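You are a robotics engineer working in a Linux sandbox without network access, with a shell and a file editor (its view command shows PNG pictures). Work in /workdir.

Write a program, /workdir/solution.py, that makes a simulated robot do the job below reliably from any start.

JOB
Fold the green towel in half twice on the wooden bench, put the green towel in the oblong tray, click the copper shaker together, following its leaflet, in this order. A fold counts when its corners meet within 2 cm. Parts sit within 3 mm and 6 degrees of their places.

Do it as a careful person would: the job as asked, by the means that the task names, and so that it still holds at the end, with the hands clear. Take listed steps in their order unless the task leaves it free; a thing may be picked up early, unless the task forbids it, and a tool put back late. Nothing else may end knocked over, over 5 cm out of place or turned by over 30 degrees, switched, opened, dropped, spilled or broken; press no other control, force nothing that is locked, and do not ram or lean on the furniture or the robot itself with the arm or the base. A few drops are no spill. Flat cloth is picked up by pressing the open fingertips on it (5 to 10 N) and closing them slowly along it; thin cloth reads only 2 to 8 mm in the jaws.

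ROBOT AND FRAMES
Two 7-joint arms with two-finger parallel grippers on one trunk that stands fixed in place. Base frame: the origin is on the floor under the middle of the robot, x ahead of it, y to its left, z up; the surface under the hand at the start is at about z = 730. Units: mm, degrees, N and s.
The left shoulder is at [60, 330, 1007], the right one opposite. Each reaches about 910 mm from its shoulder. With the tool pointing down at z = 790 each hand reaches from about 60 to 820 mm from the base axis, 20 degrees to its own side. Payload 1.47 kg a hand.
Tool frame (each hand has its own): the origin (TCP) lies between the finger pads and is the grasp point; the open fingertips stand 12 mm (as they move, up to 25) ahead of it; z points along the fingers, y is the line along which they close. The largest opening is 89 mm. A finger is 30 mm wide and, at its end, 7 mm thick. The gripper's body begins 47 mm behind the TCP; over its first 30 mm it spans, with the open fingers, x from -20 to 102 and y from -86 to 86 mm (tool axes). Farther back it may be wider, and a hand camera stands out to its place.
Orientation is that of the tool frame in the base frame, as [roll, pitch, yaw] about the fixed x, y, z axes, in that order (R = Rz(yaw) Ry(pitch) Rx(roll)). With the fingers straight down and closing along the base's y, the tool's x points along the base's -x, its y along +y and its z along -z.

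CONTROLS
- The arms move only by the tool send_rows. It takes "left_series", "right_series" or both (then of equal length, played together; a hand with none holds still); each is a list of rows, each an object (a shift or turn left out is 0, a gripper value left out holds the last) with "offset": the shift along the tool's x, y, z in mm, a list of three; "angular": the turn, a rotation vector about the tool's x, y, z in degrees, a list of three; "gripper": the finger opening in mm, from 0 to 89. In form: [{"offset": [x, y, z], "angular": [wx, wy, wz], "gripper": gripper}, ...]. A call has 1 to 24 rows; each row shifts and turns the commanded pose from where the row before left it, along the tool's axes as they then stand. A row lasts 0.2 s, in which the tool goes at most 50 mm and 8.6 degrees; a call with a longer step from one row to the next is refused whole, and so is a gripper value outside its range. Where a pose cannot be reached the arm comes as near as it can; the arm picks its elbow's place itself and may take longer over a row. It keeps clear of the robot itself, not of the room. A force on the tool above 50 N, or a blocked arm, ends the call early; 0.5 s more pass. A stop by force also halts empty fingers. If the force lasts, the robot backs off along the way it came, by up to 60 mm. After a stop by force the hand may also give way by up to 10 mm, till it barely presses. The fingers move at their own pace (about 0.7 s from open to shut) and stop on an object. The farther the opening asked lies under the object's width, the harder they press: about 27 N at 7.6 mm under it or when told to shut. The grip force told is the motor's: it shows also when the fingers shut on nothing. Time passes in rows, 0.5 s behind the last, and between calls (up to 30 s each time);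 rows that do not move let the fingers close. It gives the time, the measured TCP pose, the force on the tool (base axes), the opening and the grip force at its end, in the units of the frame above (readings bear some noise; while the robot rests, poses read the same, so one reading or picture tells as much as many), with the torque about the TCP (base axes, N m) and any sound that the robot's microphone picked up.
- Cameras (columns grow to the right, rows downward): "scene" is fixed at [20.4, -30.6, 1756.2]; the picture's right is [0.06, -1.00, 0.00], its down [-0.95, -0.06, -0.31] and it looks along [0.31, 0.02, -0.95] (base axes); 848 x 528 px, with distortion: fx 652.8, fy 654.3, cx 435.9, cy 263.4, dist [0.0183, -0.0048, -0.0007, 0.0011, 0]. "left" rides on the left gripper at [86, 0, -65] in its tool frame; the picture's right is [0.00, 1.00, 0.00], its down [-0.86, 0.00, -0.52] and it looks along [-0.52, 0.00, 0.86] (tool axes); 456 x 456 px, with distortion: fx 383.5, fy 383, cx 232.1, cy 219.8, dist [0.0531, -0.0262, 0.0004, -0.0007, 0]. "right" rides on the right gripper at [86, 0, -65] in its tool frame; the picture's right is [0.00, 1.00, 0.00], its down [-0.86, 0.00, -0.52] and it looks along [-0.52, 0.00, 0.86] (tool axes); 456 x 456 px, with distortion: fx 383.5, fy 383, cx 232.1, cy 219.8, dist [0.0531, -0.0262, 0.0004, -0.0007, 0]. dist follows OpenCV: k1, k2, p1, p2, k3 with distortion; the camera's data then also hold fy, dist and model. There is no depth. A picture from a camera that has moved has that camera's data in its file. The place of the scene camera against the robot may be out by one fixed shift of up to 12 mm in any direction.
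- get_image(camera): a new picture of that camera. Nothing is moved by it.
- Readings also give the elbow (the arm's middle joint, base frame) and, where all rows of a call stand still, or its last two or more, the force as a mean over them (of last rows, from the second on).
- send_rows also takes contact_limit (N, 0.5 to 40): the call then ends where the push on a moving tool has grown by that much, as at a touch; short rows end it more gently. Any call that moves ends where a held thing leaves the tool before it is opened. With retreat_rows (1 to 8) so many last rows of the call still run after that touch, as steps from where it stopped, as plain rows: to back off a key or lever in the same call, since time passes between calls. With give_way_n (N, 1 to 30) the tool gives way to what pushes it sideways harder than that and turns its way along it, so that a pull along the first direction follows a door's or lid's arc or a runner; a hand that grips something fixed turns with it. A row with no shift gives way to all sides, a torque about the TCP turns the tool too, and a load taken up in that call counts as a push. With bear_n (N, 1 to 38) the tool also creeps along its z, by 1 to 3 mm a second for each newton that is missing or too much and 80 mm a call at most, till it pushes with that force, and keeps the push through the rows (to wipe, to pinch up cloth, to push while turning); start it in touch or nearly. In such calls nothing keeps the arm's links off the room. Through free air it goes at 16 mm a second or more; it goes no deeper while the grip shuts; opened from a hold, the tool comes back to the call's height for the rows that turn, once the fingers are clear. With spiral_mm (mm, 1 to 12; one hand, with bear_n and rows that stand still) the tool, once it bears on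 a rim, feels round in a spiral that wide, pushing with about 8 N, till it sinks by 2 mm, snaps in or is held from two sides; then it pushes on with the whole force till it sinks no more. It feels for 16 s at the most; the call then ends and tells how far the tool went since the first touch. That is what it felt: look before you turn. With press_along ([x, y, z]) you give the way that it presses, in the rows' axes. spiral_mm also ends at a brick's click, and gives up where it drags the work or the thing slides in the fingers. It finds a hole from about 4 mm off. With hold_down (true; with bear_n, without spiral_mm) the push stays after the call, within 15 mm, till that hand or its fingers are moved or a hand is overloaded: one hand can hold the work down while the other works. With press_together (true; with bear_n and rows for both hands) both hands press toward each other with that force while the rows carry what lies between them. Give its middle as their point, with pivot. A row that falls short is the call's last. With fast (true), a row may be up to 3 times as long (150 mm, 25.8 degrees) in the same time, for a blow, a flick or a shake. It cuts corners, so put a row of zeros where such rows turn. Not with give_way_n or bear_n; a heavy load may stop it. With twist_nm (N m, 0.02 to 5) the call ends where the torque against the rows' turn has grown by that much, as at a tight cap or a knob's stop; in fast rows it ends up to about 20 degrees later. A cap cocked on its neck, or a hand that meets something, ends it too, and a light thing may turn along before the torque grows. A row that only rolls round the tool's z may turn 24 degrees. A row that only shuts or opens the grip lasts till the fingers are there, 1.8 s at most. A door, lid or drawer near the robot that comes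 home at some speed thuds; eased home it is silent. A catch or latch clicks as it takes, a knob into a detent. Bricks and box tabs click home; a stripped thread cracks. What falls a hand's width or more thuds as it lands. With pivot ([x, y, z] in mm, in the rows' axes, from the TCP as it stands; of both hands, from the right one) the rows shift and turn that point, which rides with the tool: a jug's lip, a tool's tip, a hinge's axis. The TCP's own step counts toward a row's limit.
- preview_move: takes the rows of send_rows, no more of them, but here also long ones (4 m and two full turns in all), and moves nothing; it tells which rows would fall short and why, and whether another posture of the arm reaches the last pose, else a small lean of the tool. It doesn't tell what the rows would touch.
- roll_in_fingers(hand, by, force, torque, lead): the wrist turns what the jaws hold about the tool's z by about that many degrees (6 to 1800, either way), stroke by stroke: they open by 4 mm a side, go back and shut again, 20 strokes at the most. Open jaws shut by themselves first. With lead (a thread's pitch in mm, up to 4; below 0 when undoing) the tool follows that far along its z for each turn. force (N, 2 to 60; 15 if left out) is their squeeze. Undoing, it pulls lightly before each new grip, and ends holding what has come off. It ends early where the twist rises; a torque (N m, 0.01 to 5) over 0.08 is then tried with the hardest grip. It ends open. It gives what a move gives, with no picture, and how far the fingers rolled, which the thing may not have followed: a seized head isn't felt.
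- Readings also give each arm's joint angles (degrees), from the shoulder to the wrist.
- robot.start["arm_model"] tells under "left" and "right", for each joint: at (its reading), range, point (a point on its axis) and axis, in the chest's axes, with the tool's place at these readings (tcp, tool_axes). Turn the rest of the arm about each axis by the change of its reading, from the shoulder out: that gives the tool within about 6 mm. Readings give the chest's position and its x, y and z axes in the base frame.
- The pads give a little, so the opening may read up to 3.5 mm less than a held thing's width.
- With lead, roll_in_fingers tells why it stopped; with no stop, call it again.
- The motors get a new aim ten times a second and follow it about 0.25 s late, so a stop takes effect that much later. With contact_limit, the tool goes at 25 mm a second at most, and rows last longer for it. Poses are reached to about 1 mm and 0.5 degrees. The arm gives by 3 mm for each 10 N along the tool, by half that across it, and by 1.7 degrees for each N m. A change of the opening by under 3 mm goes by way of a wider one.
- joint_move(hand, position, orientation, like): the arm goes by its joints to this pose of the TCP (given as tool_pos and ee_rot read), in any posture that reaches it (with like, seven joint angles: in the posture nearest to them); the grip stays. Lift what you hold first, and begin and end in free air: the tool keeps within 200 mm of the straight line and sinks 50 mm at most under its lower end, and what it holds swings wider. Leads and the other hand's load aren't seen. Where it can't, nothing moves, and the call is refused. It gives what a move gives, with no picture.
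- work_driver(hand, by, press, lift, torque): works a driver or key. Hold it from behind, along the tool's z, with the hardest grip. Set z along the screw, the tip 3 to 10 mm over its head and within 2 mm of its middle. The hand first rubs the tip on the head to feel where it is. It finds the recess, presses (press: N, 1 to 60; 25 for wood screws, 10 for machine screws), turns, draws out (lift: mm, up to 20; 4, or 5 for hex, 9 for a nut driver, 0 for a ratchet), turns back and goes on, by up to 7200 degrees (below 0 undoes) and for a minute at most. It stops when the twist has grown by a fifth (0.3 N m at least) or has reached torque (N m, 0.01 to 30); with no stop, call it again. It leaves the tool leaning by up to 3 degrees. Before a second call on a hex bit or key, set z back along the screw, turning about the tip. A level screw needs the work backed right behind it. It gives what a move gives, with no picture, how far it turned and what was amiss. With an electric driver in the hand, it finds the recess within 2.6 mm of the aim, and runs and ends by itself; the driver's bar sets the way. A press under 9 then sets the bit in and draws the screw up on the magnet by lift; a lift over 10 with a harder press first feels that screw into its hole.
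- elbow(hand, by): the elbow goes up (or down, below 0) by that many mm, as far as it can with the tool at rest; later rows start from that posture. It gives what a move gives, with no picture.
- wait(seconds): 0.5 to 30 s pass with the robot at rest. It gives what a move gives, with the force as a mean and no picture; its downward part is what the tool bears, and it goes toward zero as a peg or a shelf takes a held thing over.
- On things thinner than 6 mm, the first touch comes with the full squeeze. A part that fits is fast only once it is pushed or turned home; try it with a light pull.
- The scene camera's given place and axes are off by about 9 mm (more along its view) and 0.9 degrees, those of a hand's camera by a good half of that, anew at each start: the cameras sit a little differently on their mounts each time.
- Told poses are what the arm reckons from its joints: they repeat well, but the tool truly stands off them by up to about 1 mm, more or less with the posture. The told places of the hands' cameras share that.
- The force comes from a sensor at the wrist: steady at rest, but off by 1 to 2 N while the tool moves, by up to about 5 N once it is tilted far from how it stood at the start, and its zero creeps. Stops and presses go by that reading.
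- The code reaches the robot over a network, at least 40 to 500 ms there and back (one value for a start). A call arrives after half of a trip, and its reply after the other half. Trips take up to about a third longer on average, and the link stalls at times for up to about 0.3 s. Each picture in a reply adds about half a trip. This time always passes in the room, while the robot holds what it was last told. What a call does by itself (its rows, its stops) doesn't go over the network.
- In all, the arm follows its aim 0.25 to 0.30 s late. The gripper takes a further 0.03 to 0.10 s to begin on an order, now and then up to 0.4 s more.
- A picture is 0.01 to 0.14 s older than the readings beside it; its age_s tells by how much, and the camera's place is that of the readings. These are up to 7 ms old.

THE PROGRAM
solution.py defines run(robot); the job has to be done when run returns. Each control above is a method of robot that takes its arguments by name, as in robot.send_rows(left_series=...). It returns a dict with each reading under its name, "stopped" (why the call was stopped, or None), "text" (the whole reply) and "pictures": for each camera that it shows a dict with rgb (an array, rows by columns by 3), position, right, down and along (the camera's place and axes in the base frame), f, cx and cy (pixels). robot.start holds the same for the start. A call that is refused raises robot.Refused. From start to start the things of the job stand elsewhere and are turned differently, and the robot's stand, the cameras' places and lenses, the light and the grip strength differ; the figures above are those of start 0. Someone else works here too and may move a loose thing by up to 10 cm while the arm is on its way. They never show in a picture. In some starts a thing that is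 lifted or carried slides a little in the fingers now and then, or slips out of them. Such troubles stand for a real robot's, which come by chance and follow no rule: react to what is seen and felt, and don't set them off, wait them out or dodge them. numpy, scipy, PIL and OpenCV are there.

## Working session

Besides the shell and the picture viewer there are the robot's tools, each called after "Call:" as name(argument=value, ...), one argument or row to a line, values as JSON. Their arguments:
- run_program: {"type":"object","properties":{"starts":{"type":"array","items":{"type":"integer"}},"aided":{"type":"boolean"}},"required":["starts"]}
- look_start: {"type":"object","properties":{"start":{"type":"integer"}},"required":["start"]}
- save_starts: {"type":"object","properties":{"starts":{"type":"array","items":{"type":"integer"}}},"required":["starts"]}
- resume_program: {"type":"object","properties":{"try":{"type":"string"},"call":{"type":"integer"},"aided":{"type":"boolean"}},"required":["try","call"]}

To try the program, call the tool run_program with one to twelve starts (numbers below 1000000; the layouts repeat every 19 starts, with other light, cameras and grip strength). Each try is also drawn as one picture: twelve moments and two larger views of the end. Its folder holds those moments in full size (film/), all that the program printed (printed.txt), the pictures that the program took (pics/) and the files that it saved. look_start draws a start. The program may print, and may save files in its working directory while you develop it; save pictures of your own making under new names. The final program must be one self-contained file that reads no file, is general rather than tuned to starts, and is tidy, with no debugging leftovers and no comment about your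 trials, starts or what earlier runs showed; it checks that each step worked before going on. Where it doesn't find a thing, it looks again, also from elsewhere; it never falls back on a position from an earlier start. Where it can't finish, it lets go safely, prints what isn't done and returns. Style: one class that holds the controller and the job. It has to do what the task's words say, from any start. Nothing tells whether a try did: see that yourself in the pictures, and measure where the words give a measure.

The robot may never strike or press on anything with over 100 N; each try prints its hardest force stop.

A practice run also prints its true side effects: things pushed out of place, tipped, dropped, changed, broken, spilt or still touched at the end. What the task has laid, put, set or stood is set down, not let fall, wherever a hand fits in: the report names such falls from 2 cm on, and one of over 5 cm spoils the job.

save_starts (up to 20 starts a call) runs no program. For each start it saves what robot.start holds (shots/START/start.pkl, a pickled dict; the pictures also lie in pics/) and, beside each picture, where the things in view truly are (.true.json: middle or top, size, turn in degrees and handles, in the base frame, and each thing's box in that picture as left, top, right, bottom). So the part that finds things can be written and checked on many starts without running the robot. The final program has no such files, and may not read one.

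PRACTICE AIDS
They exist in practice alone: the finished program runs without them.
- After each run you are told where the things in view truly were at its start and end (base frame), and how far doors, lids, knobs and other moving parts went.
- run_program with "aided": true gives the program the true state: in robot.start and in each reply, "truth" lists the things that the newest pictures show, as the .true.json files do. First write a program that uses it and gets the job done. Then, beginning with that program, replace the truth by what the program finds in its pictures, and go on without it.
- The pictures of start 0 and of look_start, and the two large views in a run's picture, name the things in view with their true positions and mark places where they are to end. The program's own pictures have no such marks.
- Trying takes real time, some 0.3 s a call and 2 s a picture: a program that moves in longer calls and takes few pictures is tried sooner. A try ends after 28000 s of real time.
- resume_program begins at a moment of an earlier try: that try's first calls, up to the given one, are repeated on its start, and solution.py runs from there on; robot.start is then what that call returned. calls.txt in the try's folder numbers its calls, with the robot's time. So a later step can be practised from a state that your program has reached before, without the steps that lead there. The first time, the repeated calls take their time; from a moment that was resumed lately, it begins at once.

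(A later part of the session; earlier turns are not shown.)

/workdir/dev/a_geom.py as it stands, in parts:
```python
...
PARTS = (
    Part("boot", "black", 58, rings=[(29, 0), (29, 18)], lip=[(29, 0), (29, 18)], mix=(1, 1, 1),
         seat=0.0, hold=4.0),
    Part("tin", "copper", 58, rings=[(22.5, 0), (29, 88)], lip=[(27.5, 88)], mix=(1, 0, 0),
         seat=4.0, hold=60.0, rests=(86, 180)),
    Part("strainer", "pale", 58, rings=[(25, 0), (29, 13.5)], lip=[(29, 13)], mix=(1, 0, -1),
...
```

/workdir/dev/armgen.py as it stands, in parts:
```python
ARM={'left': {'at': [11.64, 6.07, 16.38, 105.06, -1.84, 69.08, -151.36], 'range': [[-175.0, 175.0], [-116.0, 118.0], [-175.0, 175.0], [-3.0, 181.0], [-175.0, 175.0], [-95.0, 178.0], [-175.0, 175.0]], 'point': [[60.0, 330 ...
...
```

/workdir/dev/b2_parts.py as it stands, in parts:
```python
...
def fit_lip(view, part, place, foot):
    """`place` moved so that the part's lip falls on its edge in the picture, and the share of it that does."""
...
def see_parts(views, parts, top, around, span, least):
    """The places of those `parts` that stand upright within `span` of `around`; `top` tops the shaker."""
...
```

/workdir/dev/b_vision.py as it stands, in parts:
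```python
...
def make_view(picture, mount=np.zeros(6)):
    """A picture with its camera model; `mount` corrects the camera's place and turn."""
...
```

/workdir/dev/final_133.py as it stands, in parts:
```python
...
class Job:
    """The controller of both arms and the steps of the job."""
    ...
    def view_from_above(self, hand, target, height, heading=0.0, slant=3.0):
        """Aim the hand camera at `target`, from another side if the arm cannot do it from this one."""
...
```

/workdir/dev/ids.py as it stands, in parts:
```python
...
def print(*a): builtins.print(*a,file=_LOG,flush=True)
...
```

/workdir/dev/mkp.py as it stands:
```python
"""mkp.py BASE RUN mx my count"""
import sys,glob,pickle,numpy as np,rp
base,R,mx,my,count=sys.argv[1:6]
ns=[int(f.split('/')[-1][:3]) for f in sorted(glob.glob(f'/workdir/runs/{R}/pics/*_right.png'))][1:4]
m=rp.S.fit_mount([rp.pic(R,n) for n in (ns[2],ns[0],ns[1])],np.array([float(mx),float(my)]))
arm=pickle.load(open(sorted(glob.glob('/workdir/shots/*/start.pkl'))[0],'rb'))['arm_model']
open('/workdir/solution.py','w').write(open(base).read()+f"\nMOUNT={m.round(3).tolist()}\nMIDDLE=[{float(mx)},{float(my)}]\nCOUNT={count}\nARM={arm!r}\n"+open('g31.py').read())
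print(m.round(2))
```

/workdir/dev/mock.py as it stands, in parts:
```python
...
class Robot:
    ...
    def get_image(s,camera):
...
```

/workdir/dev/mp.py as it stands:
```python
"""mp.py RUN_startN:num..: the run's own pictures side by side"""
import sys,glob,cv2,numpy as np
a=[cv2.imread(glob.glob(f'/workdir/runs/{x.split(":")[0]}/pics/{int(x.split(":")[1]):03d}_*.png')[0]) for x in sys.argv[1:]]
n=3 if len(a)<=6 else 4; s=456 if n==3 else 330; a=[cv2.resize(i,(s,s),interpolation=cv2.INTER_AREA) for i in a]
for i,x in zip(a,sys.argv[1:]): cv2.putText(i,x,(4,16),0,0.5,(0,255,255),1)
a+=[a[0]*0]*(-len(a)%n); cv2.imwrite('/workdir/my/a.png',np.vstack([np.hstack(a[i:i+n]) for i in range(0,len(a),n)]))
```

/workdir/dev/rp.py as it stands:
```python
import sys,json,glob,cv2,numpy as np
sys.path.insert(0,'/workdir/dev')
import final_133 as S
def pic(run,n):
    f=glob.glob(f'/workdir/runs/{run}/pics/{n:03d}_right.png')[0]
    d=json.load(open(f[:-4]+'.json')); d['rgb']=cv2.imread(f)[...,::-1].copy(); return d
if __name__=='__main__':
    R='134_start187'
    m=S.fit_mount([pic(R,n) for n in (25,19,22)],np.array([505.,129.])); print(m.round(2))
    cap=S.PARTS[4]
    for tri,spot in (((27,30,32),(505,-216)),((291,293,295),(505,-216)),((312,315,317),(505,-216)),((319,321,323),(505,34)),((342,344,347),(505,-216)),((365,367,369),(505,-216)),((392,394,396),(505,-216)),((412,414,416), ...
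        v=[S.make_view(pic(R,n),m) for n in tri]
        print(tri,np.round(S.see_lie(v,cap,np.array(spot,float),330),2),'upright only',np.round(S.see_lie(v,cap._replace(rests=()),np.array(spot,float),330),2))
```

Call:
resume_program(
  try="134_start187",
  call=291,
)

```text
start 187: the program ran to its end; ended at 1025 s after 156 calls; force stops 0; side effects: none; picture: runs/137_start187/film.png
truly, at the start (base frame, mm): green towel middle [505.0, 129.0, 731.0], its own corners [[662.0, 344.0, 731.0], [362.0, 347.0, 731.0], [354.0, -76.0, 731.0], [654.0, -79.0, 732.0]], 100% lying open; wooden bench top [599.0, -151.0, 730.0], turned 90.0 degrees; tray top [550.0, 451.0, 734.0], turned -90.0 degrees; shaker boot middle [472.0, -175.0, 739.0], turned 39.0 degrees; shaker tin middle [456.0, -278.0, 774.0], turned 164.0 degrees; strainer middle [360.0, -131.0, 737.0], turned -27.0 degrees; shaker dome middle [626.0, -163.0, 751.0], turned 150.0 degrees; shaker cap middle [634.0, -247.0, 739.0], turned -128.0 degrees; blue box inner wall middle [478.0, -351.0, 731.0], turned to 0.0 degrees (shut 90.0, open 0.0); blue box wall top middle [478.0, -378.0, 731.0], turned to -0.0 degrees (shut 90.0, open 0.0); blue box front wall middle [478.0, -405.0, 731.0], turned to -0.0 degrees (shut 90.0, open 0.0); blue box right front ear middle [363.0, -404.0, 731.0], turned to -0.0 degrees (shut 90.0, open 0.0); brandy middle [662.0, -329.0, 739.0], turned -90.0 degrees; oblong tray middle [550.0, 451.0, 740.0], turned -90.0 degrees; blue box left front ear middle [594.0, -404.0, 731.0], turned to -0.0 degrees (shut 90.0, open 0.0); curacao middle [662.0, -434.0, 739.0], turned -90.0 degrees
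truly, at the end (base frame, mm): green towel middle [551.0, 450.0, 739.0], its own corners [[450.0, 376.0, 736.0], [446.0, 383.0, 735.0], [456.0, 373.0, 742.0], [454.0, 375.0, 740.0]], 26% lying open; wooden bench top [599.0, -151.0, 730.0], turned 90.0 degrees; tray top [548.0, 448.0, 734.0], turned -90.0 degrees; shaker boot middle [473.0, -175.0, 739.0], turned 39.0 degrees; shaker tin middle [474.0, -176.0, 778.0], turned 164.0 degrees; strainer middle [473.0, -176.0, 817.0], turned -27.0 degrees; shaker dome middle [474.0, -176.0, 833.0], turned 150.0 degrees; shaker cap middle [467.0, 28.0, 739.0], turned -34.0 degrees; shaker leaflet middle [799.0, -35.0, 863.0], turned -90.0 degrees; ring handle middle [455.0, 680.0, 760.0], turned 90.0 degrees; oblong tray middle [548.0, 448.0, 740.0], turned -90.0 degrees; blue box inner wall middle [478.0, -351.0, 731.0], turned to 0.0 degrees (shut 90.0, open 0.0); green shot cup middle [540.0, 680.0, 758.0], turned 90.0 degrees
truly, parts that move: blue box inner wall turns from 90 (shut) to 0 (open) degrees: 0 at the start, 0 to 0 on the way, 0 at the end; blue box wall top turns from 90 (shut) to 0 (open) degrees: -0 at the start, -0 to -0 on the way, -0 at the end; blue box front wall turns from 90 (shut) to 0 (open) degrees: -0 at the start, -0 to -0 on the way, -0 at the end; blue box right front ear turns from 90 (shut) to 0 (open) degrees: -0 at the start, -0 to -0 on the way, -0 at the end; blue box left front ear turns from 90 (shut) to 0 (open) degrees: -0 at the start, -0 to -0 on the way, -0 at the end
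[473.  84.] 180 z31/t21/w33.5/F28 z139/t21/w33.5/F28 z66/t68/w33.5/F28 z23/t68/w33.5/F27/stop
[468.  25.] 91 z32/t21/w33.5/F28 z66/t70/w33.5/F28 z23/t70/w33.5/F28/stop
[463.  30.] 180 z30/t21/w33.5/F28 z139/t20/w33.5/F28 z66/t68/w33.5/F28 z23/t68/w33.5/F28/stop
[469.  24.] 91 z32/t21/w33.5/F28 z65/t70/w33.5/F28 z23/t70/w33.5/F28/stop
[468.  31.] 180 z30/t21/w33.2/F28 z138/t21/w33.2/F28 z65/t68/w33.2/F28 z23/t68/w33.2/F28/stop
[465.  24.] 91 z32/t21/w33.2/F28 z65/t70/w33.2/F28 z23/t70/w33.2/F28/stop
[457.  31.] 180 z31/t21/w33.5/F28 z139/t20/w33.2/F28 z67/t68/w33.2/F28 z23/t68/w33.2/F28/stop
[469.  25.] 91 z32/t21/w33.2/F28 z65/t70/w33.2/F28 z24/t70/w33.2/F28/stop
```

```bash
cd /workdir/dev; cp g31.py g31_flip.py; cat > g31.py <<'EOF'

def run(robot):
    robot.start.setdefault("arm_model", ARM)
    job = Job(robot)
    job.view_from_above("right", np.array([449.0, -424.0]), 400, 100.0, 27.0)
    for thing in robot.get_image(camera="right")["truth"]:
        if any(word in str(thing) for word in ("boot", "shaker tin", "strainer", "dome", "shaker cap")):
            print(str(thing)[:170])
EOF
python3 mkp.py final_133.py 134_start188 568 -44 0
```

```text
[ 0.16  3.04  0.75  0.23 -0.07  0.11]
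```

Call:
resume_program(
  try="134_start188",
  call=271,
  aided=true,
)

```text
start 188: the program ran to its end; ended at 507 s after 4 calls; force stops 0; side effects: sk cap on the floor; picture: runs/138_start188/film.png
truly, at the start (base frame, mm): green towel middle [568.0, -44.0, 731.0], its own corners [[721.0, 174.0, 731.0], [421.0, 170.0, 731.0], [422.0, -252.0, 731.0], [722.0, -248.0, 732.0]], 100% lying open; wooden bench top [699.0, -301.0, 730.0], turned 90.0 degrees; tray top [625.0, 329.0, 734.0], turned -89.0 degrees; shaker boot middle [447.0, -424.0, 739.0], turned -21.0 degrees; shaker tin middle [736.0, -310.0, 774.0], turned 73.0 degrees; strainer middle [454.0, -289.0, 737.0], turned -71.0 degrees; shaker dome middle [568.0, -296.0, 751.0], turned -158.0 degrees; shaker cap middle [533.0, -380.0, 739.0], turned 162.0 degrees; blue box right front ear middle [463.0, -554.0, 731.0], turned to -0.0 degrees (shut 90.0, open 0.0); blue box inner wall middle [578.0, -501.0, 731.0], turned to 0.0 degrees (shut 90.0, open 0.0); blue box wall top middle [578.0, -528.0, 731.0], turned to -0.0 degrees (shut 90.0, open 0.0); blue box front wall middle [578.0, -555.0, 731.0], turned to -0.0 degrees (shut 90.0, open 0.0); blue box right side middle [463.0, -666.0, 731.0], turned to 0.0 degrees (shut 90.0, open 0.0); blue box middle [578.0, -666.0, 731.0], turned -180.0 degrees; blue box left front ear middle [694.0, -554.0, 731.0], turned to -0.0 degrees (shut 90.0, open 0.0); brandy middle [762.0, -479.0, 739.0], turned -90.0 degrees
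truly, at the end (base frame, mm): green towel middle [617.0, 325.0, 739.0], its own corners [[511.0, 255.0, 736.0], [508.0, 257.0, 735.0], [518.0, 260.0, 745.0], [518.0, 261.0, 739.0]], 26% lying open; wooden bench top [699.0, -301.0, 730.0], turned 90.0 degrees; tray top [624.0, 324.0, 734.0], turned -89.0 degrees; shaker boot middle [450.0, -428.0, 739.0], turned -25.0 degrees; shaker tin middle [451.0, -428.0, 778.0], turned 69.0 degrees; strainer middle [450.0, -428.0, 817.0], turned -74.0 degrees; shaker dome middle [451.0, -428.0, 833.0], turned -163.0 degrees; shaker cap middle [266.0, -160.0, 9.0], turned -110.0 degrees; ring handle middle [555.0, 530.0, 760.0], turned 90.0 degrees; blue box inner wall middle [578.0, -501.0, 731.0], turned to 0.0 degrees (shut 90.0, open 0.0); blue box right front ear middle [463.0, -554.0, 731.0], turned to -0.0 degrees (shut 90.0, open 0.0); blue box wall top middle [578.0, -528.0, 731.0], turned to -0.0 degrees (shut 90.0, open 0.0); blue box front wall middle [578.0, -555.0, 731.0], turned to -0.0 degrees (shut 90.0, open 0.0)
truly, parts that move: blue box right front ear turns from 90 (shut) to 0 (open) degrees: -0 at the start, -0 to -0 on the way, -0 at the end; blue box inner wall turns from 90 (shut) to 0 (open) degrees: 0 at the start, 0 to 0 on the way, 0 at the end; blue box wall top turns from 90 (shut) to 0 (open) degrees: -0 at the start, -0 to -0 on the way, -0 at the end; blue box front wall turns from 90 (shut) to 0 (open) degrees: -0 at the start, -0 to -0 on the way, -0 at the end; blue box right side turns from 90 (shut) to 0 (open) degrees: 0 at the start, 0 to 0 on the way, 0 at the end; blue box left front ear turns from 90 (shut) to 0 (open) degrees: -0 at the start, -0 to -0 on the way, -0 at the end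; blue box left side turns from 90 (shut) to 0 (open) degrees: 0 at the start, 0 to 0 on the way, 0 at the end; blue box right back ear turns from 90 (shut) to 0 (open) degrees: 0 at the start, 0 to 0 on the way, 0 at the end
{'name': 'shaker boot', 'centre': [450.0, -428.0, 739.0], 'size': [58.0, 58.0, 18.0], 'yaw': -25.0, 'tilt': 0, 'foot_top_z': [730.0, 748.0]}
{'name': 'shaker tin', 'centre': [451.0, -428.0, 778.0], 'size': [58.0, 57.0, 88.0], 'yaw': 69.0, 'tilt': 0, 'foot_top_z': [734.0, 822.0]}
{'name': 'strainer', 'centre': [450.0, -428.0, 817.0], 'size': [58.0, 58.0, 14.0], 'yaw': -74.0, 'tilt': 0, 'foot_top_z': [810.0, 823.0]}
{'name': 'shaker dome', 'centre': [451.0, -428.0, 833.0], 'size': [64.0, 64.0, 43.0], 'yaw': -163.0, 'tilt': 0, 'foot_top_z': [812.0, 855.0]}
{'name': 'shaker cap', 'centre': [266.0, -160.0, 9.0], 'size': [34.0, 34.0, 19.0], 'yaw': -110.0, 'tilt': 180, 'foot_top_z': [0.0, 19.0]}
```

```bash
cd /workdir; cp dev/final_133.py solution.py; cmp solution.py runs/134_start191/solution.py && cmp solution.py runs/133_start173/solution.py && echo "solution.py is the file of the last 19 tries"; cd dev; python3 lint.py ../solution.py; grep -n -E "open\(|truth|pickle|imwrite|print\(" ../solution.py
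```

```text
solution.py is the file of the last 19 tries
1323:        print(f"Stopped, as {trouble}. Not done: {', '.join(job.left_to_do)}.")
```

```bash
cd /workdir; ls runs/138_start188/pics | grep png | tail -12 | tr '\n' ' '; ls runs/138_start188/film | tr '\n' ' '; echo; paste <(sed -n '246,275p' runs/134_start188/calls.txt) <(sed -n '246,275p' runs/138_start188/calls.txt)
```

```text
319_right.png 320_right.png 00_0s.png 01_23s.png 02_46s.png 03_72s.png 04_97s.png 05_124s.png 06_170s.png 07_213s.png 08_266s.png 09_331s.png 10_415s.png 11_507s.png 
246 463.6 s get_image	246 466.1 s get_image
247 465.0 s joint_move	247 468.1 s joint_move
248 465.1 s get_image	248 468.1 s get_image
249 466.1 s send_rows	249 470.5 s send_rows
250 472.4 s send_rows	250 476.8 s send_rows
251 473.6 s send_rows	251 477.9 s send_rows
252 474.4 s send_rows	252 478.7 s send_rows
253 474.4 s get_image	253 478.8 s get_image
254 476.1 s send_rows	254 480.4 s send_rows
255 479.6 s send_rows	255 484.0 s send_rows
256 480.4 s send_rows	256 484.8 s send_rows
257 480.5 s get_image	257 484.9 s get_image
258 483.9 s send_rows	258 487.3 s send_rows
259 485.3 s send_rows	259 488.6 s send_rows
260 486.1 s send_rows	260 489.4 s send_rows
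261 487.6 s send_rows	261 491.0 s send_rows
262 488.4 s send_rows	262 491.8 s send_rows
263 489.2 s send_rows	263 492.6 s send_rows
264 490.0 s send_rows	264 493.4 s send_rows
265 490.1 s get_image	265 493.4 s get_image
266 492.7 s send_rows	266 496.3 s send_rows
267 495.3 s send_rows	267 498.9 s send_rows
268 496.1 s send_rows	268 499.6 s send_rows
269 496.9 s send_rows	269 500.4 s send_rows
270 497.7 s send_rows	270 501.2 s send_rows
271 499.0 s joint_move	271 502.5 s joint_move
	272 504.3 s send_rows
	273 506.6 s joint_move
	274 506.7 s get_image
	275 506.8 s get_image
```

```bash
cd /workdir/dev; python3 - <<'EOF'
import rp,numpy as np,glob
S=rp.S; R='134_start188'; m=np.array([0.16,3.04,0.75,0.23,-0.07,0.11])
v=S.make_view(rp.pic(R,286),m); d=S.PARTS[3]
f=S.see_parts([v],[d],d,np.array([449.,-425.]),15,0.6); print('dome in the real try', S.fit_lip(v,d,f.get('dome',np.array([449.,-425.])),d.seat))
for r in ('134_start189','134_start190'): print(sorted(glob.glob(f'../runs/{r}/pics/*.png'))[-1])
EOF
a=$(ls ../runs/134_start189/pics | grep png | tail -1 | cut -c1-3); python3 mp.py 134_start188:298 134_start188:306 134_start189:$((10#$a))
```

```text
dome in the real try (array([ 446.01175425, -421.51166301]), np.float32(1.0))
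../runs/134_start189/pics/273_right.png
../runs/134_start190/pics/285_right.png
```

View /workdir/my/a.png

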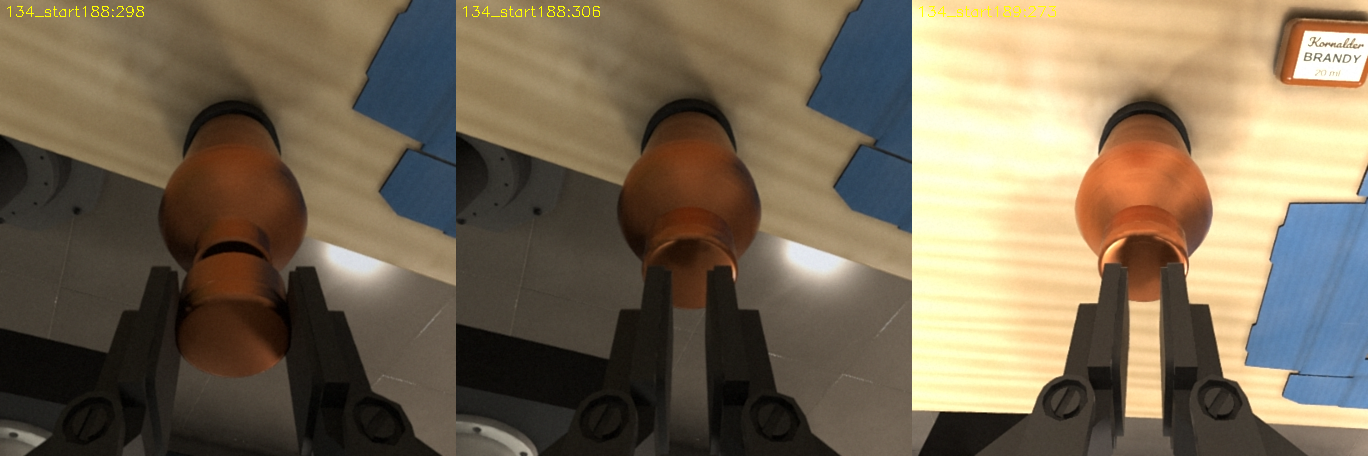

